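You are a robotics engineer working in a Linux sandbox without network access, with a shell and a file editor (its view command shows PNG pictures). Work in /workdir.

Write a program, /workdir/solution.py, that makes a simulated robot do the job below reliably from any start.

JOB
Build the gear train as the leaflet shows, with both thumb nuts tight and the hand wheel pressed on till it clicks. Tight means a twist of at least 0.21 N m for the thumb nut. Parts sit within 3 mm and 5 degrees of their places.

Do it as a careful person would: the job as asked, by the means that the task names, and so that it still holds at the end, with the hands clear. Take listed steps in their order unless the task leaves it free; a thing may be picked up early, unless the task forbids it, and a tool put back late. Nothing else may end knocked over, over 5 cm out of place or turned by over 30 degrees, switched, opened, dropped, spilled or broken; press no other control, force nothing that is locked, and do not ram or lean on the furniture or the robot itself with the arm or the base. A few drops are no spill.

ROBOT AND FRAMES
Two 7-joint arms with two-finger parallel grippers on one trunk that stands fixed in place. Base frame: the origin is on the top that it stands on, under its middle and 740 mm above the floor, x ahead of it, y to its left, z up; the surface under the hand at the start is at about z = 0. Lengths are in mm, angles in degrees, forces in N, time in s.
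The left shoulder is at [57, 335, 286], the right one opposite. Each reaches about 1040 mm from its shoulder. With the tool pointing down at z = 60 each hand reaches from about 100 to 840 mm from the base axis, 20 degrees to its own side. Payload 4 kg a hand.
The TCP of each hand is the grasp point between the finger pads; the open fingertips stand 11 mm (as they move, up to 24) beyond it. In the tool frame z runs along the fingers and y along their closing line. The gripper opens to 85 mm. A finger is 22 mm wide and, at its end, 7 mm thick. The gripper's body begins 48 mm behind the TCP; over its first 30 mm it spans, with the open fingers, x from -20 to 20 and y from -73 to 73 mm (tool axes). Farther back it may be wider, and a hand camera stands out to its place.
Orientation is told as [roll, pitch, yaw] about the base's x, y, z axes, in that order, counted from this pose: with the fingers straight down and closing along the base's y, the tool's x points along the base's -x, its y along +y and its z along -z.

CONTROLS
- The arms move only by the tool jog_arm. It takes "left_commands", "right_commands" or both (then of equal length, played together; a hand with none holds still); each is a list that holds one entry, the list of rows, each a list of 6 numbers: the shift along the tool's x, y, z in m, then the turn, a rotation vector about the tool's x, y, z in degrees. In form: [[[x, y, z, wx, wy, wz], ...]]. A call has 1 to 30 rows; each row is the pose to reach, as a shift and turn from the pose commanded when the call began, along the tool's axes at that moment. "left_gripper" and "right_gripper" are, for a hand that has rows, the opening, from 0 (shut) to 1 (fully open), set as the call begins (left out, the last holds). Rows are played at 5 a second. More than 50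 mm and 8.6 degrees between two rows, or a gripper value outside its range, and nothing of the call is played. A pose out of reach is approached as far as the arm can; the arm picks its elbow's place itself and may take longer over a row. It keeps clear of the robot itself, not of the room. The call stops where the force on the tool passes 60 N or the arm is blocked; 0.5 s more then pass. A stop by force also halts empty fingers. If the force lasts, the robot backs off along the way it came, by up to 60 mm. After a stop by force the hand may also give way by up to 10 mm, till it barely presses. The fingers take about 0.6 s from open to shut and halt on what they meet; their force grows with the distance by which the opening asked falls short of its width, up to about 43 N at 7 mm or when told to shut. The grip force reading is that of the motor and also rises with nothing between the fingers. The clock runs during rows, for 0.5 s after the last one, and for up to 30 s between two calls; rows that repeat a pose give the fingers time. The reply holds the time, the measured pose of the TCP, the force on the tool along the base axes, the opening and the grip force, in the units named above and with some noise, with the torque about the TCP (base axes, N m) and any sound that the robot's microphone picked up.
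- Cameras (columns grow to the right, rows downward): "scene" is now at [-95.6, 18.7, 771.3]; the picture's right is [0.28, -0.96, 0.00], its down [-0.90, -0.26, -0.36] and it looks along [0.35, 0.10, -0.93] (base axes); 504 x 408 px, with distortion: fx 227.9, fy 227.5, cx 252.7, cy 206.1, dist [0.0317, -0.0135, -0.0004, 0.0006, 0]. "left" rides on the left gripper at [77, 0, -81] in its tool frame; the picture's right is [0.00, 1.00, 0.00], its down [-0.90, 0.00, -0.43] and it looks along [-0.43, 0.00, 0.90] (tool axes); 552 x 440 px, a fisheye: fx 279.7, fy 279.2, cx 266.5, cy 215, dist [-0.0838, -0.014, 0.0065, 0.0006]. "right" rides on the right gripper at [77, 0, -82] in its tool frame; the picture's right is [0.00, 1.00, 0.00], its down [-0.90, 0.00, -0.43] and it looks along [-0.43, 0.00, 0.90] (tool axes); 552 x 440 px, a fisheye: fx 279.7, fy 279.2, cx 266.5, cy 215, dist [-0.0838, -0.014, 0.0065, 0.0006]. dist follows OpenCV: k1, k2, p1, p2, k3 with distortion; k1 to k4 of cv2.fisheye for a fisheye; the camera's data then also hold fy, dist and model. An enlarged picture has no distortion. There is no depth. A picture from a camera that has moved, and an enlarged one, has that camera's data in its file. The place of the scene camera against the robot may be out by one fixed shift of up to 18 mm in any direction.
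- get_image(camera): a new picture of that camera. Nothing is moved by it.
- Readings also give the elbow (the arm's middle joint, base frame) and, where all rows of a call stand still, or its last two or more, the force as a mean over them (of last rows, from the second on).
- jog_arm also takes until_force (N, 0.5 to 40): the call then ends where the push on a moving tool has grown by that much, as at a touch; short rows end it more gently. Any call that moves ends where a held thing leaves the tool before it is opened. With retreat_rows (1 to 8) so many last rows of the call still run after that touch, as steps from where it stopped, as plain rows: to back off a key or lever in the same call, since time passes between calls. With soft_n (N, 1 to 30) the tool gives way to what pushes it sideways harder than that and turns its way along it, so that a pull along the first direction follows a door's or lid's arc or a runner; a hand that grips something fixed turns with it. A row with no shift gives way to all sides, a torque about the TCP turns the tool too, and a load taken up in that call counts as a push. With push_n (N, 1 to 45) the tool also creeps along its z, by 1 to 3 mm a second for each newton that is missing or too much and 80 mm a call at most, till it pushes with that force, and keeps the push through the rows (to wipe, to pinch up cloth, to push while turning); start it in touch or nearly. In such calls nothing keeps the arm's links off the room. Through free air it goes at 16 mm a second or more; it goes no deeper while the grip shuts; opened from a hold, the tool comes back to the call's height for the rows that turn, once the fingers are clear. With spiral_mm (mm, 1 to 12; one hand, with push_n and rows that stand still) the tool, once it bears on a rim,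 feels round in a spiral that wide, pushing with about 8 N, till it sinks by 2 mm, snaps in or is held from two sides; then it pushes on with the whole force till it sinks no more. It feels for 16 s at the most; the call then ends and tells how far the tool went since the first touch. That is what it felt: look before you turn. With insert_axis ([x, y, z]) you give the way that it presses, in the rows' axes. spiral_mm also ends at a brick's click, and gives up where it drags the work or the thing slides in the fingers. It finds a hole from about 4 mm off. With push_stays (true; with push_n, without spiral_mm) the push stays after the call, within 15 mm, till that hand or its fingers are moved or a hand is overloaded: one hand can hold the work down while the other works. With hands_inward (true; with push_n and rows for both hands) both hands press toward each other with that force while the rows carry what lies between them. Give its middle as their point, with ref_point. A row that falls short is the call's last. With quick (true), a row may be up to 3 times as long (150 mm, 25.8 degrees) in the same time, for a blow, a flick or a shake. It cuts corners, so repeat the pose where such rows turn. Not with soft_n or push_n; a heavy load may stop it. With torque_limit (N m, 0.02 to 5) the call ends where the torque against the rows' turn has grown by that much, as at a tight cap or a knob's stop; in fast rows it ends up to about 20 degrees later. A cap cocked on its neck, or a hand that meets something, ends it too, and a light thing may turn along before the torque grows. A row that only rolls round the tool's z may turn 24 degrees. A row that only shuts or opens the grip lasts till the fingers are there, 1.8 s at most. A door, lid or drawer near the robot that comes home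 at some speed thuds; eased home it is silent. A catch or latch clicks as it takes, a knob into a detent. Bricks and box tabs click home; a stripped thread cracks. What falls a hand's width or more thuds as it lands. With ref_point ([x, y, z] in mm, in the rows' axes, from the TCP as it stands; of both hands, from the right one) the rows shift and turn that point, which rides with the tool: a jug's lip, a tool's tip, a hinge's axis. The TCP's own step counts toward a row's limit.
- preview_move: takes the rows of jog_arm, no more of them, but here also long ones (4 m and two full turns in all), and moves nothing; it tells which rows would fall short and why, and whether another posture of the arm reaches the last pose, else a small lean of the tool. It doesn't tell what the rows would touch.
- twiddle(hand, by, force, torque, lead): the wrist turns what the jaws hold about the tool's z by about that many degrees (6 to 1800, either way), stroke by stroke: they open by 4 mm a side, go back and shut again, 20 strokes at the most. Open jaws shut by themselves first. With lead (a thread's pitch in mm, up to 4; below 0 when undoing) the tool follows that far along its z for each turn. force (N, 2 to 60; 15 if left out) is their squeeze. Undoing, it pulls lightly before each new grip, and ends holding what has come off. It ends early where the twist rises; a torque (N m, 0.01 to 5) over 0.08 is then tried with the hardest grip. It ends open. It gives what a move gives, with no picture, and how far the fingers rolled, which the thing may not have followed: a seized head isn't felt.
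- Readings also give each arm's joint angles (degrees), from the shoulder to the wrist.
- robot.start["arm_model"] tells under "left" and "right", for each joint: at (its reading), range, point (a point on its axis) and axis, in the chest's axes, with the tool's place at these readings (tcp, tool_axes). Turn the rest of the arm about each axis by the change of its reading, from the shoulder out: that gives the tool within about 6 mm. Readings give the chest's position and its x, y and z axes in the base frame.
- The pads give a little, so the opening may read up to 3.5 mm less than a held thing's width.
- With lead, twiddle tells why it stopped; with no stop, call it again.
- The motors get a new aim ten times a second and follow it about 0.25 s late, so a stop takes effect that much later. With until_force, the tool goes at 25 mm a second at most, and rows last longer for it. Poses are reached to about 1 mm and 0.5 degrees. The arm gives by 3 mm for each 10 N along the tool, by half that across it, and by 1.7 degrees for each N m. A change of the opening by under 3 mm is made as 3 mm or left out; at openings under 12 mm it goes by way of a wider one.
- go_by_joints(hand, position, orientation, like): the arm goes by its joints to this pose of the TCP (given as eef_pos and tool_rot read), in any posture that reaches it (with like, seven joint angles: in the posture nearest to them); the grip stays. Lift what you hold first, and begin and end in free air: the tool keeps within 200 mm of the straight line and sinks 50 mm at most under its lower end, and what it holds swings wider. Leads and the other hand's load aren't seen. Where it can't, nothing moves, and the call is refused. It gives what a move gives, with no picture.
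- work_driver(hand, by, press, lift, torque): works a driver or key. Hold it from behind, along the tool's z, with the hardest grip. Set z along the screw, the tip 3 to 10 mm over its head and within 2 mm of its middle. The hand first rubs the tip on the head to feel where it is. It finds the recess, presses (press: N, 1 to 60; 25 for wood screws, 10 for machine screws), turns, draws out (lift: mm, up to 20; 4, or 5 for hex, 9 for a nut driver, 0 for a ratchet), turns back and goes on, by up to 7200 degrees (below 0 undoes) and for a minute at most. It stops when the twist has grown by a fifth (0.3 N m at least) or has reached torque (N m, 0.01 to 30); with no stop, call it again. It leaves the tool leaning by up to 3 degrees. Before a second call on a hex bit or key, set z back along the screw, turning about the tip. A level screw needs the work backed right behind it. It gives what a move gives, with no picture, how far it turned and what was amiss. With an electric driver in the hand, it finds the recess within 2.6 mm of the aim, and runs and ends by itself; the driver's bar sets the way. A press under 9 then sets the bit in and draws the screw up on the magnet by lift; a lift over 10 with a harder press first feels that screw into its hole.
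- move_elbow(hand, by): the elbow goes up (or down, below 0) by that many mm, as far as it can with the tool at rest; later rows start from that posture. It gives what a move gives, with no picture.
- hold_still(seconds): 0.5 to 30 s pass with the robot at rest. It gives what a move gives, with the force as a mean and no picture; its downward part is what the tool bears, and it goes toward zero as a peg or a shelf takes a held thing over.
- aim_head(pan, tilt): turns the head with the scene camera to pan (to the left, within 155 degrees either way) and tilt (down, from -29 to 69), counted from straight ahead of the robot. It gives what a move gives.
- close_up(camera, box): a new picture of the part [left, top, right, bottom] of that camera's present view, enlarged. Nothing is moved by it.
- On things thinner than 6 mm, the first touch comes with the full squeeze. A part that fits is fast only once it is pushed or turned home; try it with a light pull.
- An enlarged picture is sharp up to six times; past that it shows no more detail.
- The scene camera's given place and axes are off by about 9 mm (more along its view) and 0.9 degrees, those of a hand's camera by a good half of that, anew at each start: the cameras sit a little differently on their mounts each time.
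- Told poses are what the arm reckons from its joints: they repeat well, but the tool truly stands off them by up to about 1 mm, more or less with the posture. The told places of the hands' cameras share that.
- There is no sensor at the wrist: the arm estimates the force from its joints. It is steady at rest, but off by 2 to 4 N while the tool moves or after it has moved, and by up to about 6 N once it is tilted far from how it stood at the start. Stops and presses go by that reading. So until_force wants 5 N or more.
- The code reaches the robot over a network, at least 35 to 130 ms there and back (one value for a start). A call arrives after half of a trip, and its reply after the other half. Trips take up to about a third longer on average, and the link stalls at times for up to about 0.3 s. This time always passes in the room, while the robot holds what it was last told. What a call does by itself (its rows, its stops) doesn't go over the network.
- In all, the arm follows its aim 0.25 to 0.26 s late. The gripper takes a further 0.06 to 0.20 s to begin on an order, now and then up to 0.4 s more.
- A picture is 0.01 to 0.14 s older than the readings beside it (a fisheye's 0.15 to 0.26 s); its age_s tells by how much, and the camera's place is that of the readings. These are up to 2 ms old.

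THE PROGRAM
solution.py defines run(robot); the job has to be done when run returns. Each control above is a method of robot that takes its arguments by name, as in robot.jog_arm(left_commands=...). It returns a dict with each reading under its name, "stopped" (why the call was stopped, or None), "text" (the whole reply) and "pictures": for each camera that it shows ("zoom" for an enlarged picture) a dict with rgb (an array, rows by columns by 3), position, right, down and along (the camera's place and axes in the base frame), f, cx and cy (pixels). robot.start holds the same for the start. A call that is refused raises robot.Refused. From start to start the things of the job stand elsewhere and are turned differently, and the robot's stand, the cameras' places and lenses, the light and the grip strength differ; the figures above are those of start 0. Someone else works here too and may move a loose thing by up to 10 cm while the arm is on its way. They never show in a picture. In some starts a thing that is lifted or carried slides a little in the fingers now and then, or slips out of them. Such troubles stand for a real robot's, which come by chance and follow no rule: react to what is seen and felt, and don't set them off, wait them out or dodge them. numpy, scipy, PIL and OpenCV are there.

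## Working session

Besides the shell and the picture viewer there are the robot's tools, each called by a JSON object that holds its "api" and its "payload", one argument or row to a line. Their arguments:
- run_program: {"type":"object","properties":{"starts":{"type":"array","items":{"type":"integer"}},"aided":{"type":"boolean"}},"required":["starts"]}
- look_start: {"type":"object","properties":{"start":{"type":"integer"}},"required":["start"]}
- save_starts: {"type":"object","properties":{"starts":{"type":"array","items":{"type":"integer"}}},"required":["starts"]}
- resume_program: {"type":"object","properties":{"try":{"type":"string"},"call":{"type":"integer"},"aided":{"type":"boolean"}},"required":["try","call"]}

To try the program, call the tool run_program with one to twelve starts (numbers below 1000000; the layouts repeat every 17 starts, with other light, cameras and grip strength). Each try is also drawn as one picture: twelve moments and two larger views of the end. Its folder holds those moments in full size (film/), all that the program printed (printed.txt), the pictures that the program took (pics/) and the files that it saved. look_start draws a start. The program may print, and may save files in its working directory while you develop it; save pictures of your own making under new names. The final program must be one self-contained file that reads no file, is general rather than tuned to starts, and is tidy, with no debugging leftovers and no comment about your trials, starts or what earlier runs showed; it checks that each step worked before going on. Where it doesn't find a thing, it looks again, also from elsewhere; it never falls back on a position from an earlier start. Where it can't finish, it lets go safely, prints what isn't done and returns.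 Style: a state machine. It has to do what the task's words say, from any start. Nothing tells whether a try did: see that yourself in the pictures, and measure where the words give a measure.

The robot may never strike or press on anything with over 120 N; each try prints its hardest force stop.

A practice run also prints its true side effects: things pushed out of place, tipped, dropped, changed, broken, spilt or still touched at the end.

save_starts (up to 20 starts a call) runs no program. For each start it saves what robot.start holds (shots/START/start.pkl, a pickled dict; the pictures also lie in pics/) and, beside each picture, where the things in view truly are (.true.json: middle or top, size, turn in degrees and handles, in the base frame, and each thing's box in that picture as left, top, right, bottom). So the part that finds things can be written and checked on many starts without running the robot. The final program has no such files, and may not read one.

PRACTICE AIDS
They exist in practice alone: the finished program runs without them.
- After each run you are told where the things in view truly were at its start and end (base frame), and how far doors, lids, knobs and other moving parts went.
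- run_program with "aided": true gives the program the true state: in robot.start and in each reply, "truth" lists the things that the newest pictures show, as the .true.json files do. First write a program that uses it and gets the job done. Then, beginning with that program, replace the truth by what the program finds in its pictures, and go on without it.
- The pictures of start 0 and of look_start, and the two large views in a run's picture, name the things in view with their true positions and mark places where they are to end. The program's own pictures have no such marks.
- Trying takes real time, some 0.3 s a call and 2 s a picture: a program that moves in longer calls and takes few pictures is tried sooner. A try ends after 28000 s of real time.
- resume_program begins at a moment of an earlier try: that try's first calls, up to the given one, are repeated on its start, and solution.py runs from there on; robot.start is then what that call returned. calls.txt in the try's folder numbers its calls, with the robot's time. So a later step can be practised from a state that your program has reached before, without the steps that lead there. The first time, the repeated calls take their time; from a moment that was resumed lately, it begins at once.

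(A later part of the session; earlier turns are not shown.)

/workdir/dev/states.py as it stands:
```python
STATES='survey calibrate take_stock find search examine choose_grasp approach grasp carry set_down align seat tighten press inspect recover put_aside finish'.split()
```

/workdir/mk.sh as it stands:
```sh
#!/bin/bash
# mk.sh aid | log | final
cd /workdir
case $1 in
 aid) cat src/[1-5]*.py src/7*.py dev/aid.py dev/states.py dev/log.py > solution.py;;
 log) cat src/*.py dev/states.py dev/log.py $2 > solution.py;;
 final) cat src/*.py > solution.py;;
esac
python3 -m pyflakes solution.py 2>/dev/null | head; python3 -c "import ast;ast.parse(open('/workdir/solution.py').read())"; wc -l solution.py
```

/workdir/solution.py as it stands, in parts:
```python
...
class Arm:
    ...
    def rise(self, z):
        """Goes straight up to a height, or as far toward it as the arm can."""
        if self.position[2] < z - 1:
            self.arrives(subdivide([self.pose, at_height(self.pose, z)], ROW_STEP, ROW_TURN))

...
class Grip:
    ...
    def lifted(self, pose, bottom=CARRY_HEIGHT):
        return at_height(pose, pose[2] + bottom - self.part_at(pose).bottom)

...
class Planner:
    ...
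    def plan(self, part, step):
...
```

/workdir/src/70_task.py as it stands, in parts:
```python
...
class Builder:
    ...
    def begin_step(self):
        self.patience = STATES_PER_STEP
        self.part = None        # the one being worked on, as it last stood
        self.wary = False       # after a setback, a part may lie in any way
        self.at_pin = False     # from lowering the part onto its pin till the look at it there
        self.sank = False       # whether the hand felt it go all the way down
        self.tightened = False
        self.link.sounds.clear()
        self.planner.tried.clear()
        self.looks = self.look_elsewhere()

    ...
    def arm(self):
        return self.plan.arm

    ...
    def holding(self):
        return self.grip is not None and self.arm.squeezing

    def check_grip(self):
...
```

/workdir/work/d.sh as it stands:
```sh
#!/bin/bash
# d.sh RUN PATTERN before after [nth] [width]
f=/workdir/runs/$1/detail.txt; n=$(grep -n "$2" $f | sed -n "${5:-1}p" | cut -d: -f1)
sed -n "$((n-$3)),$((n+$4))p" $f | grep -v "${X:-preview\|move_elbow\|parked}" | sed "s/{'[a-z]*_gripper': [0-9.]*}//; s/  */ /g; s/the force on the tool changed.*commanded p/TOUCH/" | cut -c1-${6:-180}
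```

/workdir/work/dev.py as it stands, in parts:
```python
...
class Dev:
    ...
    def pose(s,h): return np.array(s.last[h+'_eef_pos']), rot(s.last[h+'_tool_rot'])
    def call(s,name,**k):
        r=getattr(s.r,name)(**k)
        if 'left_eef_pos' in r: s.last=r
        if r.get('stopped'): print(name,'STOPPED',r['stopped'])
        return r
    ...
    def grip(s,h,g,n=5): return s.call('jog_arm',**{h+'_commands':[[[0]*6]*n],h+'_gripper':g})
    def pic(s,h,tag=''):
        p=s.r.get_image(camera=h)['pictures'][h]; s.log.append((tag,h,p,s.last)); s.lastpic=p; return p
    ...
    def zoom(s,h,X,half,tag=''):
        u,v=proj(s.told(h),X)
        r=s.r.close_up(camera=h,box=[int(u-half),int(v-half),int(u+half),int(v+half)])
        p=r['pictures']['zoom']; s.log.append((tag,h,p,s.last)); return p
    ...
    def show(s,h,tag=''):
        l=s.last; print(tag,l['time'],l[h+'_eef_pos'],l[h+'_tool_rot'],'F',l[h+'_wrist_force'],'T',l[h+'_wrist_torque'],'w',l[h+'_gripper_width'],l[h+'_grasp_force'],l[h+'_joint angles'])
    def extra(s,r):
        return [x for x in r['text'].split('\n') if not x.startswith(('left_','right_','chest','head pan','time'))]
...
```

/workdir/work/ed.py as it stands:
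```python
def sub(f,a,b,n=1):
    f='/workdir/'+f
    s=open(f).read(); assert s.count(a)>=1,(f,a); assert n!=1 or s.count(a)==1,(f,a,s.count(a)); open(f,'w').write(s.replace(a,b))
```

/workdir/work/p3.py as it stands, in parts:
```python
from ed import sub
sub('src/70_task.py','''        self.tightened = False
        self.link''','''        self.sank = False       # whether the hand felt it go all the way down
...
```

View /workdir/runs/028_start184/film.png

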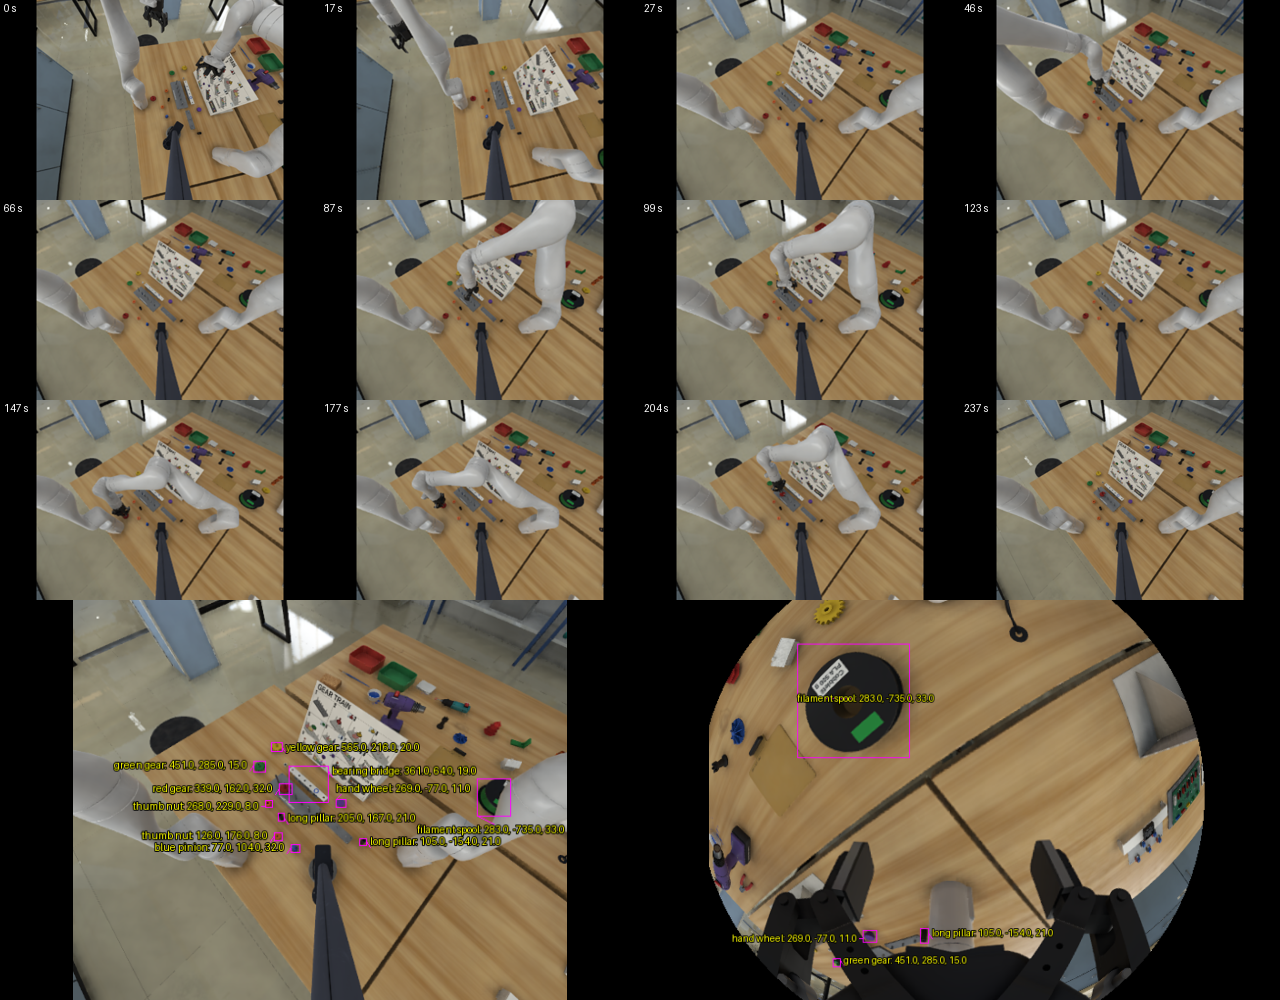

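{"api": "run_program", "payload": {
  "starts": [184,187],
  "aided": true
}}

```text
start 184: the program ran to its end; ended at 756 s after 554 calls; force stops 0; side effects: none; picture: runs/029_start184/film.png
truly, at the start (base frame, mm): red gear middle [148.0, 284.0, 20.0], turned 40.0 degrees; yellow gear middle [565.0, 216.0, 20.0], turned 8.0 degrees; green gear middle [451.0, 285.0, 15.0], turned -26.0 degrees; short spacer middle [467.0, 170.0, 5.0], turned -113.0 degrees; blue pinion middle [77.0, 104.0, 32.0], turned -127.0 degrees; long pillar middle [205.0, 167.0, 21.0], turned -168.0 degrees; long pillar middle [105.0, -154.0, 21.0], turned -116.0 degrees; bearing bridge middle [361.0, 64.0, 19.0], turned -135.0 degrees; thumb nut middle [126.0, 176.0, 8.0], turned -88.0 degrees; thumb nut middle [268.0, 229.0, 8.0], turned 89.0 degrees; hand wheel middle [269.0, -77.0, 11.0], turned 170.0 degrees; leaflet middle [494.0, -91.0, 133.0], turned -134.0 degrees
truly, at the end (base frame, mm): red gear middle [339.0, 162.0, 32.0], turned -1.0 degrees; yellow gear middle [314.0, 136.0, 32.0], turned 68.0 degrees; green gear middle [455.0, 354.0, 15.0], turned 40.0 degrees; short spacer middle [288.0, 111.0, 17.0], turned -102.0 degrees; blue pinion middle [77.0, 104.0, 32.0], turned -127.0 degrees; long pillar middle [205.0, 167.0, 21.0], turned -168.0 degrees; long pillar middle [105.0, -154.0, 21.0], turned -116.0 degrees; bearing bridge middle [361.0, 64.0, 19.0], turned -135.0 degrees; thumb nut middle [126.0, 176.0, 8.0], turned -88.0 degrees; thumb nut middle [268.0, 229.0, 8.0], turned 89.0 degrees; hand wheel middle [269.0, -77.0, 11.0], turned 170.0 degrees; filament spool middle [283.0, -735.0, 33.0], turned 45.0 degrees
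truly, parts that move: cordless heat gun power switch turns from -12 (shut) to 12 (open) degrees: -12 at the start, -12 to -12 on the way, -12 at the end
green gear: the left arm was stopped in row 4 (left hand): the held thing left the tool
E green gear: the fingers met something on the way down
E green gear: the fingers met something on the way down
E green gear: the fingers closed to 28.1 mm
E green gear: the fingers closed to 27.3 mm
E green gear: the fingers closed to 28.1 mm
E green gear: the fingers closed to 27.6 mm
E green gear: the fingers closed to 27.6 mm
E green gear: the fingers closed to 28.1 mm
E Not done: green gear, blue pinion, long pillar, long pillar, bearing bridge, thumb nut, thumb nut, hand wheel
calls 458 cpu 35

start 187: the program ran to its end; ended at 1034 s after 448 calls; force stops 0; side effects: none; picture: runs/029_start187/film.png
truly, at the start (base frame, mm): red gear middle [150.0, 290.0, 20.0], turned -40.0 degrees; yellow gear middle [336.0, 273.0, 20.0], turned 40.0 degrees; green gear middle [461.0, 193.0, 15.0], turned 94.0 degrees; short spacer middle [235.0, 225.0, 5.0], turned -158.0 degrees; blue pinion middle [39.0, 121.0, 32.0], turned 21.0 degrees; long pillar middle [133.0, 128.0, 21.0], turned 23.0 degrees; long pillar middle [148.0, -214.0, 21.0], turned 141.0 degrees; bearing bridge middle [290.0, 64.0, 19.0], turned -135.0 degrees; thumb nut middle [170.0, -124.0, 8.0], turned -27.0 degrees; thumb nut middle [14.0, -239.0, 8.0], turned -17.0 degrees; hand wheel middle [216.0, -77.0, 11.0], turned -32.0 degrees; leaflet middle [492.0, -13.0, 133.0], turned -136.0 degrees; cordless heat gun power switch middle [623.0, -314.0, 195.0], turned to -12.0 degrees (shut -12.0, open 12.0); cordless heat gun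 middle [605.0, -355.0, 99.0], turned -115.0 degrees
truly, at the end (base frame, mm): red gear middle [268.0, 162.0, 32.0], turned -78.0 degrees; yellow gear middle [243.0, 136.0, 32.0], turned 39.0 degrees; green gear middle [217.0, 111.0, 37.0], turned 90.0 degrees; short spacer middle [217.0, 111.0, 17.0], turned 115.0 degrees; blue pinion middle [191.0, 86.0, 44.0], turned -28.0 degrees; long pillar middle [300.0, 193.0, 31.0], turned -68.0 degrees; long pillar middle [161.0, 54.0, 31.0], turned 80.0 degrees; bearing bridge middle [230.0, 124.0, 56.0], turned -135.0 degrees; thumb nut middle [299.0, 193.0, 66.0], turned 105.0 degrees; thumb nut middle [161.0, 54.0, 66.0], turned 45.0 degrees; hand wheel middle [191.0, 86.0, 77.0], turned -107.0 degrees; filament spool middle [212.0, -735.0, 33.0], turned 45.0 degrees; build plate middle [404.0, -588.0, 20.0], turned 45.0 degrees
truly, parts that move: cordless heat gun power switch turns from -12 (shut) to 12 (open) degrees: -12 at the start, -12 to -12 on the way, -12 at the end
S calls 377 cpu 17
```

```bash
cd /workdir; grep -n "part green\|plan\|SETBACK" runs/029_start184/detail.txt | sed -n '8,30p' | cut -c1-200; cd work; ./d.sh 029_start184 SETBACK 5 0 2; ./d.sh 029_start184 SETBACK 4 0 4; grep -n "twiddle" ../runs/028_start187/calls.txt | head -20; n=$(grep -n "twiddle" ../runs/028_start187/calls.txt | head -1 | cut -d: -f1); sed -n "$((n-62)),$((n))p" ../runs/028_start187/calls.txt | tr '\n' ';'; cat dev.py | head -50
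```

```text
203:SETBACK the left arm was stopped in row 4 (left hand): the held thing left the tool
217:   part green gear [464.  358.7  29.9] yaw 200 tilt 151 q 0.93  | err [-0.8  0.2  0.8] tilt 148
234:   part green gear [457.2 355.3   0. ] yaw -0 tilt 0 q 0.90 checked | err [-0.8 -0.7 -1. ] tilt 148
237:  plan left [457.2 355.3   0. ] [360.1   0.   21.5  15.   16.    0.    0. ] 45 None
244:   part green gear [455.8 355.1   0. ] yaw -0 tilt 0 q 0.88 checked | err [-2.2 -0.9 -1. ] tilt 148
249:SETBACK the fingers met something on the way down
263:   part green gear [466.6 360.3  29.9] yaw 196 tilt 151 q 0.94  | err [-1.4  0.3  0.8] tilt 148
281:   part green gear [459.3 358.    0. ] yaw -0 tilt 0 q 0.90 checked | err [-1.7 -0.  -1. ] tilt 148
285:  plan left [459.3 358.    0. ] [390.1   0.   21.5  15.   16.    0.    0. ] 45 None
292:   part green gear [458.3 357.2   0. ] yaw -0 tilt 0 q 0.90 checked | err [-2.7 -0.8 -1. ] tilt 148
296:SETBACK the fingers met something on the way down
310:   part green gear [457.  355.1   0. ] yaw 0 tilt 0 q 0.97  | err [1.  1.1 0. ] tilt 180
328:   part green gear [456.1 354.   -0. ] yaw -0 tilt -0 q 0.91 checked | err [ 0.1 -0.  -0. ] tilt 180
332:  plan left [456.1 354.   -0. ] [330.1   0.   21.5  15.   16.    0.    0. ] 45 None
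339:   part green gear [455.5 355.   -0. ] yaw -0 tilt -0 q 0.92 checked | err [-0.5  1.  -0. ] tilt 180
344:SETBACK the fingers closed to 28.1 mm
359:   part green gear [456.9 355.1   0. ] yaw 0 tilt 0 q 0.97 
377:   part green gear [455.9 354.1  -0. ] yaw 0 tilt -0 q 0.91 checked
381:  plan left [455.9 354.1  -0. ] [420.1   0.   21.5  15.   16.    0.    0. ] 45 None
388:   part green gear [455.5 353.4  -0. ] yaw 0 tilt -0 q 0.92 checked
394:SETBACK the fingers closed to 27.3 mm
409:   part green gear [456.7 355.2   0. ] yaw 0 tilt 0 q 0.98  | err [0.7 1.2 0. ] tilt 180
427:   part green gear [455.8 354.1  -0. ] yaw 0 tilt -0 q 0.91 checked | err [-0.2  0.1 -0. ] tilt 180
 part green gear [455.8 355.1 0. ] yaw -0 tilt 0 q 0.88 checked | err [-2.2 -0.9 -1. ] tilt 148
GRASP green gear cpu 13
 192 340.7 l [456.4 355.1 71.7 -0.2 0.2] w31.2/0 F[-0.7 0.5 -1.5] | [458.0, 356.0, 16.0] rel [ 1.4 -0.9 55.7] tilt 148 z [-14.0, 47.0]
 193 341.7 l [455.5 355.2 71.8 -0.2 0.2] w31.2/0 F[-1.1 1.5 -0.5] | [458.0, 356.0, 16.0] rel [ 2.3 -0.8 55.8] tilt 148 z [-14.0, 47.0]
 194 343.9 l [457.1 354.4 52.4 -0.2 0.4] w31.2/0 F[-0.9 1.2 1.9] {'until_force': 9.0} row 8 (left hand): TOUCH | [461.0, 356.0, 17.0] rel [ 3.6 -1.6 35.4] tilt 148 z [-15.0, 48.0]
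SETBACK the fingers met something on the way down
GRASP green gear cpu 19
 255 435.8 l [455.4 354.8 71.9 -29.9 0.3] w31.2/0 F[-0.8 0.5 -0.3] | [456.0, 354.0, 15.0] rel [ 0.6 -0. 56.9] tilt 180 z [0.0, 30.0]
 256 438.0 l [455.5 355.2 45.4 -29.9 0.2] w31.2/0 F[-1.4 2.1 0.1] {'until_force': 9.0} | [456.0, 354.0, 15.0] rel [ 0.9 0.6 30.4] tilt 180 z [0.0, 30.0]
 257 439.6 l [455.6 355.1 45.6 -29.9 0.3] w28.1/48 F[-1.4 1.9 0.5] | [456.0, 354.0, 15.0] rel [ 0.7 0.5 30.6] tilt 180 z [0.0, 30.0]
SETBACK the fingers closed to 28.1 mm
348:348 575.5 s twiddle
349:349 646.9 s twiddle
350:350 669.7 s twiddle
351:351 681.5 s twiddle
410:410 795.0 s twiddle
411:411 806.5 s twiddle
446:446 861.4 s twiddle
447:447 872.9 s twiddle
486:486 949.6 s twiddle
487:487 961.1 s twiddle
286 414.8 s jog_arm;287 416.2 s jog_arm;288 417.3 s hold_still;289 417.3 s close_up;290 418.4 s jog_arm;291 418.5 s preview_move;292 422.5 s jog_arm;293 426.2 s jog_arm;294 427.1 s move_elbow;295 427.2 s preview_move;296 427.2 s preview_move;297 427.4 s preview_move;298 432.1 s jog_arm;299 436.4 s jog_arm;300 437.5 s hold_still;301 437.6 s close_up;302 438.8 s jog_arm;303 442.2 s jog_arm;304 443.4 s hold_still;305 443.5 s close_up;306 444.6 s jog_arm;307 445.6 s jog_arm;308 448.1 s jog_arm;309 449.7 s jog_arm;310 451.4 s jog_arm;311 451.5 s preview_move;312 453.1 s jog_arm;313 454.0 s jog_arm;314 455.0 s jog_arm;315 455.9 s jog_arm;316 458.4 s jog_arm;317 460.0 s jog_arm;318 461.1 s jog_arm;319 462.2 s hold_still;320 462.3 s close_up;321 462.6 s preview_move;322 466.7 s jog_arm;323 470.9 s jog_arm;324 475.2 s jog_arm;325 476.0 s move_elbow;326 476.9 s move_elbow;327 477.1 s preview_move;328 477.1 s preview_move;329 478.0 s move_elbow;330 478.1 s preview_move;331 482.6 s jog_arm;332 487.0 s jog_arm;333 488.0 s hold_still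;334 488.1 s close_up;335 489.2 s jog_arm;336 492.6 s jog_arm;337 493.7 s hold_still;338 493.7 s close_up;339 494.9 s jog_arm;340 498.0 s jog_arm;341 499.8 s jog_arm;342 501.5 s jog_arm;343 501.6 s preview_move;344 505.6 s jog_arm;345 506.5 s jog_arm;346 508.0 s jog_arm;347 510.5 s jog_arm;348 575.5 s twiddle;import numpy as np, cv2, pickle, math
from scipy.spatial.transform import Rotation as Ro
np.set_printoptions(precision=2,suppress=True,linewidth=200)
R0=np.diag([-1.,1,-1])
def rot(rpy): return Ro.from_euler('xyz',rpy,degrees=True).as_matrix()@R0
def rpy(R): return Ro.from_matrix(R@R0).as_euler('xyz',degrees=True)
def proj(p, X):
    d=np.array(X,float)-p['position']; x,y,z=d@p['right'],d@p['down'],d@p['along']
    if p.get('model')=='fisheye':
        r=np.hypot(x,y); th=np.arctan2(r,z); k=p['dist']
        td=th*(1+k[0]*th**2+k[1]*th**4+k[2]*th**6+k[3]*th**8)
        return p['cx']+p['f']*td*x/r, p['cy']+p['fy']*td*y/r
    return p['cx']+p['f']*x/z, p['cy']+p['f']*y/z
class Dev:
    def __init__(s,robot): s.r=robot; s.last=robot.start; s.log=[]
    def pose(s,h): return np.array(s.last[h+'_eef_pos']), rot(s.last[h+'_tool_rot'])
    def call(s,name,**k):
        r=getattr(s.r,name)(**k)
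        if 'left_eef_pos' in r: s.last=r
        if r.get('stopped'): print(name,'STOPPED',r['stopped'])
        return r
    def rows(s,h,P,R,step=40,n=None):
        p,Rc=s.pose(h); d=Rc.T@(np.array(P,float)-p); w=Ro.from_matrix(Rc.T@R).as_rotvec(degrees=True)
        n=n or int(max(1,np.ceil(np.linalg.norm(d)/step),np.ceil(np.linalg.norm(w)/8)))
        return [list(map(float,np.r_[d/1000,w]*(i+1)/n)) for i in range(n)]
    def move(s,h,P,R=None,step=40,grip=None,hold=1,**k):
        R=s.pose(h)[1] if R is None else R
        rows=s.rows(h,P,R,step)
        if len(rows)>29:
            k2={h+'_commands':[rows[:25]]}; s.call('jog_arm',**k2); return s.move(h,P,R,step,grip,hold,**k)
        rows+= [rows[-1]]*hold
        k[h+'_commands']=[rows]
        if grip is not None: k[h+'_gripper']=grip
        return s.call('jog_arm',**k)
    def grip(s,h,g,n=5): return s.call('jog_arm',**{h+'_commands':[[[0]*6]*n],h+'_gripper':g})
    def pic(s,h,tag=''):
        p=s.r.get_image(camera=h)['pictures'][h]; s.log.append((tag,h,p,s.last)); s.lastpic=p; return p
    def told(s,h):
        P,R=s.pose(h); p=dict(s.r.start['pictures'][h])
        p['position']=P+R@np.array([76.5,0.4,-81]); p['right']=R@[0,1,0]; p['along']=R@[-.43,0,.903]; p['down']=R@[-.903,0,-.43]
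        return p
    def zoom(s,h,X,half,tag=''):
        u,v=proj(s.told(h),X)
        r=s.r.close_up(camera=h,box=[int(u-half),int(v-half),int(u+half),int(v+half)])
        p=r['pictures']['zoom']; s.log.append((tag,h,p,s.last)); return p
    def save(s): pickle.dump([(a,b,c,{k:v for k,v in d.items() if k!='pictures'}) for a,b,c,d in s.log],open('log.pkl','wb'))
    def show(s,h,tag=''):
        l=s.last; print(tag,l['time'],l[h+'_eef_pos'],l[h+'_tool_rot'],'F',l[h+'_wrist_force'],'T',l[h+'_wrist_torque'],'w',l[h+'_gripper_width'],l[h+'_grasp_force'],l[h+'_joint angles'])
    def extra(s,r):
        return [x for x in r['text'].split('\n') if not x.startswith(('left_','right_','chest','head pan','time'))]
```

```bash
cd /workdir/work; cat mk.sh; cat > probe.py <<'E'
def tr(r,names):
    for t in r.get('truth') or []:
        if t['name'] in names: print('    ',t['name'],t['centre'],'tilt',t['tilt'],'yaw',t['yaw'],t['foot_top_z'])
def run(robot):
    d=Dev(robot); N=('red gear',); h='right'
    d.show(h); print(robot.start.get('stopped'),d.extra(robot.start)); tr(robot.start,N)
    r=d.call('hold_still',seconds=.5); d.zoom(h,d.pose(h)[0]-[0,0,20],70)
    r=d.call('jog_arm',right_commands=[[[0,0,.004*(i+1),0,0,0] for i in range(15)]],until_force=9); d.show(h); tr(r,N)
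    r=d.call('hold_still',seconds=.5); d.zoom(h,d.pose(h)[0]-[0,0,20],70)
E
cat dev.py probe.py > ../solution.py
```

```text
#!/bin/bash
cat /workdir/work/dev.py $1 > /workdir/solution.py
```

{"api": "resume_program", "payload": {
  "try": "028_start184",
  "call": 122,
  "aided": true
}}

```text
start 184: the program crashed; ended at 195 s after 1 calls; force stops 0; side effects: gt base is still touched; picture: runs/030_start184/film.png
truly, at the start (base frame, mm): red gear middle [148.0, 284.0, 20.0], turned 40.0 degrees; yellow gear middle [565.0, 216.0, 20.0], turned 8.0 degrees; green gear middle [451.0, 285.0, 15.0], turned -26.0 degrees; short spacer middle [467.0, 170.0, 5.0], turned -113.0 degrees; blue pinion middle [77.0, 104.0, 32.0], turned -127.0 degrees; long pillar middle [205.0, 167.0, 21.0], turned -168.0 degrees; long pillar middle [105.0, -154.0, 21.0], turned -116.0 degrees; bearing bridge middle [361.0, 64.0, 19.0], turned -135.0 degrees; thumb nut middle [126.0, 176.0, 8.0], turned -88.0 degrees; thumb nut middle [268.0, 229.0, 8.0], turned 89.0 degrees; hand wheel middle [269.0, -77.0, 11.0], turned 170.0 degrees; leaflet middle [494.0, -91.0, 133.0], turned -134.0 degrees
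truly, at the end (base frame, mm): red gear middle [339.0, 162.0, 32.0], turned -22.0 degrees; yellow gear middle [565.0, 216.0, 20.0], turned 8.0 degrees; green gear middle [451.0, 285.0, 15.0], turned -26.0 degrees; short spacer middle [467.0, 170.0, 5.0], turned -113.0 degrees; blue pinion middle [77.0, 104.0, 32.0], turned -127.0 degrees; long pillar middle [205.0, 167.0, 21.0], turned -168.0 degrees; long pillar middle [105.0, -154.0, 21.0], turned -116.0 degrees; bearing bridge middle [361.0, 64.0, 19.0], turned -135.0 degrees; thumb nut middle [126.0, 176.0, 8.0], turned -88.0 degrees; thumb nut middle [268.0, 229.0, 8.0], turned 89.0 degrees; hand wheel middle [269.0, -77.0, 11.0], turned 170.0 degrees; leaflet middle [494.0, -91.0, 133.0], turned -134.0 degrees
truly, parts that move: cordless heat gun power switch turns from -12 (shut) to 12 (open) degrees: -12 at the start, -12 to -12 on the way, -12 at the end
 193.7 [338.6, 161.8, 82.2] [-0.5, 2.3, -134.7] F [0.3, 0.3, 0.3] T [0.04, 0.1, -0.19] w 8.1 48.1 [55.7, 46.2, -8.4, 80.9, 7.9, 51.2, -21.0]
stopped in row 3 (right hand): the force on the tool changed by as much as was asked; the commanded pose now lies on the row's line, as far along as the tool got ["right joints allow a turn about the tool's z of: [200.0, -230.0]", "stopped in row 3 (right hand): the force on the tool changed by as much as was asked; the commanded pose now lies on the row's line, as far along as the tool got"]
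     red gear [339.0, 162.0, 32.0] tilt 0 yaw -22.0 [12.0, 52.0]
Traceback (most recent call last):
  File "solution.py", line 81, in run
    r=d.call('hold_still',seconds=.5); d.zoom(h,d.pose(h)[0]-[0,0,20],70)
                                       ~~~~~~^^^^^^^^^^^^^^^^^^^^^^^^^^^^
  File "solution.py", line 43, in zoom
    u,v=proj(s.told(h),X)
             ~~~~~~^^^
  File "solution.py", line 39, in told
    P,R=s.pose(h); p=dict(s.r.start['pictures'][h])
                          ~~~~~~~~~~~~~~~~~~~~~^^^
KeyError: 'right'
```

```bash
cd /workdir/work; cat > p5.py <<'E'
from ed import sub
sub('src/70_task.py','''        return self.grip is not None and self.arm.squeezing
''','''        """A part that has dropped down its pin leaves the fingers shut on that pin."""
        return (self.grip is not None and self.arm.squeezing
                and not (self.at_pin and self.arm.opening < self.plan.hold.width - 5))
''')
sub('src/70_task.py','''        self.at_pin = False
        arm.rise(grip.lifted(arm.pose)[2])
''','''        self.grip = None        # so that what does not come up at once is let go
        arm.rise(grip.lifted(arm.pose)[2])
        self.grip, self.at_pin = grip, False
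''')
E
python3 p5.py
cat > probe.py <<'E'
def tr(r,names):
    for t in r.get('truth') or []:
        if t['name'] in names: print('    ',t['name'],t['centre'],'tilt',t['tilt'],'yaw',t['yaw'],t['foot_top_z'])
def run(robot):
    d=Dev(robot); N=('bearing bridge','blue pinion','long pillar'); h='right'
    d.show(h); print(robot.start.get('stopped')); tr(robot.start,N)
    d.call('hold_still',seconds=.5); d.pic(h)
    r=d.grip(h,40/85,4); d.show(h); tr(r,N[:1])
    r=d.call('jog_arm',right_commands=[[[0,0,-.026*(i+1),0,0,0] for i in range(2)]]); d.show(h); tr(r,N[:1])
    d.call('hold_still',seconds=.5); d.pic(h)
E
cat dev.py probe.py > ../solution.py; ./d.sh 029_start187 "^SEAT bearing" 8 4; grep -h -A3 "^SEAT bearing" ../runs/02[67]*/detail.txt | grep until_force | sed "s/  */ /g; s/{.*}//; s/row.*commanded p/TOUCH/" | cut -c1-170
```

```text
 252 447.9 r [291. 62.3 36.9 44.8 0. ] w26.0/39 F[-1.1 -1.8 -0.2] | [290.0, 63.0, 19.0] rel [-0.2 -1.2 17.9] tilt 0 z [16.0, 22.0]
 253 449.6 r [291.5 62.3 119.1 44.7 0. ] w26.0/40 F[-1.5 -1.4 -1.4] | [291.0, 63.0, 101.0] rel [ 0.1 -0.8 18.1] tilt 0 z [98.0, 104.0]
CARRY bearing bridge cpu 13
 254 451.2 r [230.1 122.7 118.7 44.8 -0. ] w26.0/40 F[-1.8 -0.6 -0.4] | [229.0, 123.0, 101.0] rel [-0.6 -1. 17.7] tilt 0 z [98.0, 104.0]
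ALIGN bearing bridge cpu 13
 255 452.2 r [231.6 123.2 103.8 44.8 -0. ] w26.0/40 F[-0.7 0.4 0.1] | [231.0, 124.0, 86.0] rel [ 0.1 -1. 17.8] tilt 0 z [83.0, 89.0]
 256 453.1 r [231.7 123.3 104.1 44.8 -0. ] w26.0/40 F[-0.6 0.5 0.1] | [231.0, 124.0, 86.0] rel [-0. -1. 18.1] tilt 0 z [83.0, 89.0]
 257 454.1 r [230.3 123.6 103.8 45.3 0.4] w26.0/40 F[-0.9 0.7 0.6] | [230.0, 124.0, 86.0] rel [-0.1 -0.6 17.8] tilt 0 z [82.0, 90.0]
SEAT bearing bridge cpu 13
 258 456.5 r [230.6 123.7 73.6 45.1 0.4] w26.0/40 F[-1.2 -1.2 4.2] {'until_force': 9.0} | [230.0, 124.0, 56.0] rel [-0.3 -0.7 17.6] tilt 0 z [53.0, 59.0]
 259 458.4 r [230.5 123.6 73.6 45.1 0.4] w40.7/0 F[-1.3 -0.7 -0.8] | [230.0, 124.0, 56.0] rel [-0.2 -0.7 17.6] tilt 0 z [53.0, 59.0]
 260 459.6 r [231. 123.2 126.9 45.1 0.1] w40.7/0 F[-0.8 2. -0.3] | [230.0, 124.0, 56.0] rel [-0.3 -1.4 70.9] tilt 0 z [53.0, 59.0]
INSPECT bearing bridge cpu 13
 266 448.3 r [266.4 89.4 73.1 45.2 0.1] w26.0/38 F[0.3 0.4 4.4]  | [265.0, 88.0, 56.0] rel [-2. -0. 17.1] tilt 0 z [53.0, 59.0]
 328 581.5 r [225.5 199.9 78.2 90. 0.8] w26.0/46 F[-1.4 -1.1 1.1]  ow 10 (right hand): the force on the tool changed by as much as was asked; the commanded p | [226.0, 20
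 255 445.6 l [ 299.8 -195.2 73.4 -45. -0.1] w26.0/45 F[1.9 0.5 3.7]  | [301.0, -195.0, 56.0] rel [ 0.7 -1. 17.4] tilt 0 z [53.0, 59.0]
 334 632.2 l [ 300.5 -123.8 73.3 -45.5 0.1] w26.0/42 F[1. 0.4 5.9]  | [301.0, -124.0, 56.0] rel [ 0.5 -0.2 17.3] tilt 0 z [53.0, 59.0]
 261 467.4 l [ 301.3 -194. 73. -45.2 0.1] w26.0/40 F[ 1.2 -1.2 4.9]  | [301.0, -195.0, 56.0] rel [ 0.5 0.9 17. ] tilt 0 z [53.0, 59.0]
 247 452.7 r [301.1 123.4 79.6 45.9 0.2] w25.9/40 F[-3.3 -1.4 0.5]  ow 10 (right hand): the force on the tool changed by as much as was asked; the commanded p | [301.0, 1
 268 488.7 r [300.1 123.6 79.9 45.6 -0.2] w25.9/39 F[ 3. -0.9 1. ]  TOUCH | [300.0, 123.0, 62.0] rel [-0.4 0.3 17.9] tilt 0 z [59.0, 65.0]
 263 477.1 r [300.4 123.4 73.2 45. 0.3] w25.9/51 F[1.2 0.3 5.8]  | [301.0, 124.0, 56.0] rel [ 0.8 0. 17.2] tilt 0 z [53.0, 59.0]
 314 605.6 r [300.7 124.2 73. 44.7 0. ] w26.0/43 F[ 1. -1.1 8.9]  | [301.0, 125.0, 56.0] rel [ 0.8 -0.3 17. ] tilt 0 z [53.0, 59.0]
 230 389.1 r [300.4 124.3 73.3 44.7 -0.2] w26.1/38 F[0.4 0.4 4.5]  | [300.0, 124.0, 56.0] rel [-0.4 -0.1 17.3] tilt 0 z [53.0, 59.0]
 239 420.3 r [300.9 123.8 76.3 44.5 -0.6] w25.9/48 F[-0.9 -0.9 9.8]  | [301.0, 124.0, 59.0] rel [ 0.4 -0.1 17.3] tilt 2 z [53.0, 65.0]
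 262 485.6 r [300.8 124.5 73.9 45.5 0. ] w26.0/42 F[0.3 0.4 2. ]  | [301.0, 124.0, 56.0] rel [-0.2 0.5 17.9] tilt 0 z [53.0, 59.0]
 243 446.0 r [299.9 123.4 76. 45.3 0.5] w26.0/43 F[-1.2 -2.9 -1.4]  TOUCH | [301.0, 124.0, 59.0] rel [ 1.1 0.4 17. ] tilt 2 z [53.0, 65.0]
 260 458.0 r [301. 194.1 76.2 45.6 -0.7] w26.0/39 F[-0.1 0.3 8.6]  | [301.0, 194.0, 59.0] rel [ 0.1 0.2 17.2] tilt 2 z [53.0, 65.0]
 263 475.6 r [230.4 123.9 73.2 45. -0.1] w26.0/42 F[-2.3 -4.5 4.3]  | [231.0, 124.0, 56.0] rel [ 0.5 0.3 17.2] tilt 0 z [53.0, 59.0]
 270 531.1 r [300.7 124.4 73.4 45.3 -0.2] w26.1/48 F[0.7 1.9 2.4]  | [301.0, 124.0, 56.0] rel [-0. 0.5 17.4] tilt 0 z [53.0, 59.0]
 274 480.2 r [266.1 88.6 72.8 45.1 -0.2] w26.0/41 F[-0.4 -0.7 4.9]  | [266.0, 88.0, 56.0] rel [-0.4 0.4 16.8] tilt 0 z [53.0, 59.0]
 343 596.0 r [225. 200.6 73.5 89.8 -0.1] w26.0/43 F[ 1.8 -2.3 5.2]  | [225.0, 200.0, 56.0] rel [-0.6 0. 17.5] tilt 0 z [53.0, 59.0]
 246 452.6 l [ 300.3 -194.2 73.6 -45.3 -0.3] w25.9/41 F[ 0.3 -0.8 3.3]  | [300.0, -195.0, 56.0] rel [ 0.4 0.7 17.6] tilt 0 z [53.0, 59.0]
 238 409.8 l [ 300.9 -123.7 74.7 -44.9 0.2] w26.1/42 F[ 1.1 -0.6 6.3]  | [301.0, -124.0, 56.0] rel [ 0.2 0.1 18.7] tilt 0 z [53.0, 59.0]
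 259 439.4 l [ 299.9 -194.3 75.9 -45.2 -0.8] w26.0/44 F[-0.2 1.3 0.7]  TOUCH | [301.0, -195.0, 59.0] rel [ 1.5 -0.3 16.9] tilt 2 z [53.0, 65.0]
```

{"api": "resume_program", "payload": {
  "try": "028_start187",
  "call": 316,
  "aided": true
}}

```text
start 187: the program ran to its end; ended at 463 s after 6 calls; force stops 0; side effects: none; picture: runs/031_start187/film.png
truly, at the start (base frame, mm): red gear middle [150.0, 290.0, 20.0], turned -40.0 degrees; yellow gear middle [336.0, 273.0, 20.0], turned 40.0 degrees; green gear middle [461.0, 193.0, 15.0], turned 94.0 degrees; short spacer middle [235.0, 225.0, 5.0], turned -158.0 degrees; blue pinion middle [39.0, 121.0, 32.0], turned 21.0 degrees; long pillar middle [133.0, 128.0, 21.0], turned 23.0 degrees; long pillar middle [148.0, -214.0, 21.0], turned 141.0 degrees; bearing bridge middle [290.0, 64.0, 19.0], turned -135.0 degrees; thumb nut middle [170.0, -124.0, 8.0], turned -27.0 degrees; thumb nut middle [14.0, -239.0, 8.0], turned -17.0 degrees; hand wheel middle [216.0, -77.0, 11.0], turned -32.0 degrees; leaflet middle [492.0, -13.0, 133.0], turned -136.0 degrees; cordless heat gun power switch middle [623.0, -314.0, 195.0], turned to -12.0 degrees (shut -12.0, open 12.0); cordless heat gun middle [605.0, -355.0, 99.0], turned -115.0 degrees
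truly, at the end (base frame, mm): red gear middle [268.0, 162.0, 32.0], turned -76.0 degrees; yellow gear middle [243.0, 137.0, 32.0], turned 35.0 degrees; green gear middle [217.0, 111.0, 37.0], turned 61.0 degrees; short spacer middle [217.0, 111.0, 17.0], turned 112.0 degrees; blue pinion middle [192.0, 86.0, 44.0], turned -39.0 degrees; long pillar middle [299.0, 193.0, 31.0], turned -67.0 degrees; long pillar middle [161.0, 54.0, 31.0], turned 81.0 degrees; bearing bridge middle [230.0, 124.0, 59.0], turned -135.0 degrees; thumb nut middle [170.0, -124.0, 8.0], turned -27.0 degrees; thumb nut middle [14.0, -239.0, 8.0], turned -17.0 degrees; hand wheel middle [216.0, -77.0, 11.0], turned -32.0 degrees; leaflet middle [492.0, -13.0, 133.0], turned -136.0 degrees
truly, parts that move: cordless heat gun power switch turns from -12 (shut) to 12 (open) degrees: -12 at the start, -12 to -12 on the way, -12 at the end
 458.4 [230.4, 123.2, 76.3] [0.1, -0.6, -135.4] F [-0.9, 0.4, -0.3] T [0.0, -0.12, 0.23] w 26.0 39.9 [54.3, 42.3, -23.8, 95.5, 21.3, 47.3, -42.7]
stopped in row 9 (right hand): the force on the tool changed by as much as was asked; the commanded pose now lies on the row's line, as far along as the tool got
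     blue pinion [192.0, 86.0, 44.0] tilt 0 yaw -39.0 [12.0, 76.0]
     long pillar [299.0, 193.0, 31.0] tilt 0 yaw -67.0 [10.0, 53.0]
     long pillar [161.0, 54.0, 31.0] tilt 0 yaw 81.0 [10.0, 53.0]
     bearing bridge [230.0, 124.0, 59.0] tilt 2 yaw -135.0 [53.0, 66.0]
 461.1 [230.4, 123.3, 76.2] [0.1, -0.6, -135.4] F [-1.3, 0.3, -0.7] T [-0.14, -0.26, 0.25] w 40.5 0.1 [54.2, 42.3, -23.8, 95.5, 21.3, 47.3, -42.7]
     bearing bridge [230.0, 124.0, 59.0] tilt 2 yaw -135.0 [52.0, 66.0]
 462.1 [230.8, 123.5, 128.6] [0.0, -0.5, -135.4] F [-0.9, -0.4, -1.2] T [-0.08, 0.11, 0.13] w 40.5 0.1 [53.0, 37.7, -25.7, 92.6, 18.7, 54.5, -40.5]
     bearing bridge [230.0, 124.0, 59.0] tilt 2 yaw -135.0 [52.0, 66.0]
```

```bash
cd /workdir; for f in runs/02[1-7]*/detail.txt; do awk -v f=$f '/^SEAT bearing/{p=1;n=0;s="";next} /^[A-Z]/{if(p&&n>3)print f "\n" s;p=0} p{n++; if($0~/until_force|spiral/)s=s $0 "\n"}' $f; done | sed "s/  */ /g; s/{'until.*}//; s/{'push_n': 10, //; s/[a-z]*ow [0-9]* (.*commanded p/TOUCH/; s/stopped in row 5 ([a-z]* hand)://; s/the [a-z]* tool went since the first touch//; s/rel \[[^]]*\]//; s/F\[[^]]*\]//" | cut -c1-230 | grep -v '^$'; grep -h -A4 "^PRESS" runs/02[1-7]*/detail.txt | grep until_force | sed "s/  */ /g; s/{.*}//; s/[a-z]*ow [0-9]* (.*commanded p/TOUCH/; s/rel \[[^]]*\]//" | awk '{printf "%s; ", $0}' | sed 's/ [0-9]* [0-9.]* \([rl]\) \[ *[-0-9.]* [-0-9.]* \([0-9.]*\)[^;]*F\[ *[-0-9.]* [-0-9.]* \([-0-9.]*\)[^;]*;/\1 \2 F\3,/g'
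```

```text
runs/022_start133/detail.txt
 550 896.9 r [300.9 124.4 96.9 45.3 -0.7] w26.1   TOUCH | [301.0, 125.0, 75.0]  tilt 0 z [71.0, 78.0]
 551 915.1 r [300. 123. 77.4 45.6 -0.6] w26.1  'spiral_mm': 3} [': [-0.8, -0.9, -0.6]'] | [300.0, 123.0, 56.0]  tilt 0 z [53.0, 59.0]
runs/024_start137/detail.txt
 579 1042.4 r [300.6 123.7 79.6 44.9 -0.6] w26.1/38   TOUCH | [301.0, 124.0, 56.0]  tilt 0 z [53.0, 59.0]
 580 1059.7 r [301.4 123.7 78.6 45.8 -1.9] w26.1/39  'spiral_mm': 3} [': [0.4, -0.1, -0.7]'] | [301.0, 124.0, 56.0]  tilt 0 z [53.0, 59.0]
 581 1060.9 r [301.5 123.8 78.6 45.8 -1.9] w26.1/40   TOUCH | [301.0, 124.0, 56.0]  tilt 0 z [53.0, 59.0]
 582 1078.0 r [300.8 123.7 77.9 46.6 -2. ] w26.4/38  'spiral_mm': 5} [': [-0.8, -0.4, -0.8]'] | [300.0, 124.0, 56.0]  tilt 0 z [53.0, 59.0]
 583 1079.2 r [300.7 123.6 78. 46.5 -2. ] w26.4/39   TOUCH | [300.0, 123.0, 56.0]  tilt 0 z [53.0, 59.0]
 584 1096.4 r [302.3 123.8 77.1 44.8 -1.9] w26.1/39  'spiral_mm': 8} [': [1.4, 0.1, -0.8]'] | [302.0, 124.0, 56.0]  tilt 0 z [53.0, 59.0] !!SLIDE
runs/026_start156/detail.txt
 328 581.5 r [225.5 199.9 78.2 90. 0.8] w26.0/46   TOUCH | [226.0, 201.0, 60.0]  tilt 2 z [54.0, 67.0]
 329 598.6 r [223.9 200.1 72.8 89.7 1.2] w26.0/46  'spiral_mm': 3} [': [-1.5, -0.2, -2.1]'] | [224.0, 201.0, 56.0]  tilt 0 z [53.0, 59.0]
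runs/026_start160/detail.txt
 247 452.7 r [301.1 123.4 79.6 45.9 0.2] w25.9/40   TOUCH | [301.0, 124.0, 62.0]  tilt 0 z [59.0, 65.0]
 248 457.8 r [300.6 124.1 73.1 45.1 0.5] w25.9/39  'spiral_mm': 3}  it sank and bears again, or is hel [': [-0.6, 0.4, -6.3]'] | [301.0, 125.0, 56.0]  tilt 0 z [53.0, 59.0]
runs/026_start161/detail.txt
 268 488.7 r [300.1 123.6 79.9 45.6 -0.2] w25.9/39   TOUCH | [300.0, 123.0, 62.0]  tilt 0 z [59.0, 65.0]
 269 492.2 r [300.2 124.6 73.9 45.1 -0.2] w25.9/39  'spiral_mm': 3}  it sank and bears again, or is hel [': [0.1, 1.0, -6.2]'] | [300.0, 124.0, 56.0]  tilt 0 z [53.0, 59.0]
r 113.2 F2.5, r 113.3 F1.1, r 114.3 F-0.1, l 113.3 F2.6, r 113.4 F2.2, r 113. F0.5, l 113. F1.2, l 113.3 F2.6, r 113.3 F1.4, l 113. F9.1, r 113.3 F1.8, l 113.1 F2.1, r 112.9 F9.5, r 112. F8.5, r 113. F9., r 113. F3.2, r 113.1 F2., r 113.1 F0.5, l 113.3 F1.4, l 113.2 F1.3, l 113.8 F-0.2, l 113.1 F-0.1, l 113.2 F2.5, r 113.5 F2., l 113.2 F6.4, r 113.3 F1.9, 
```

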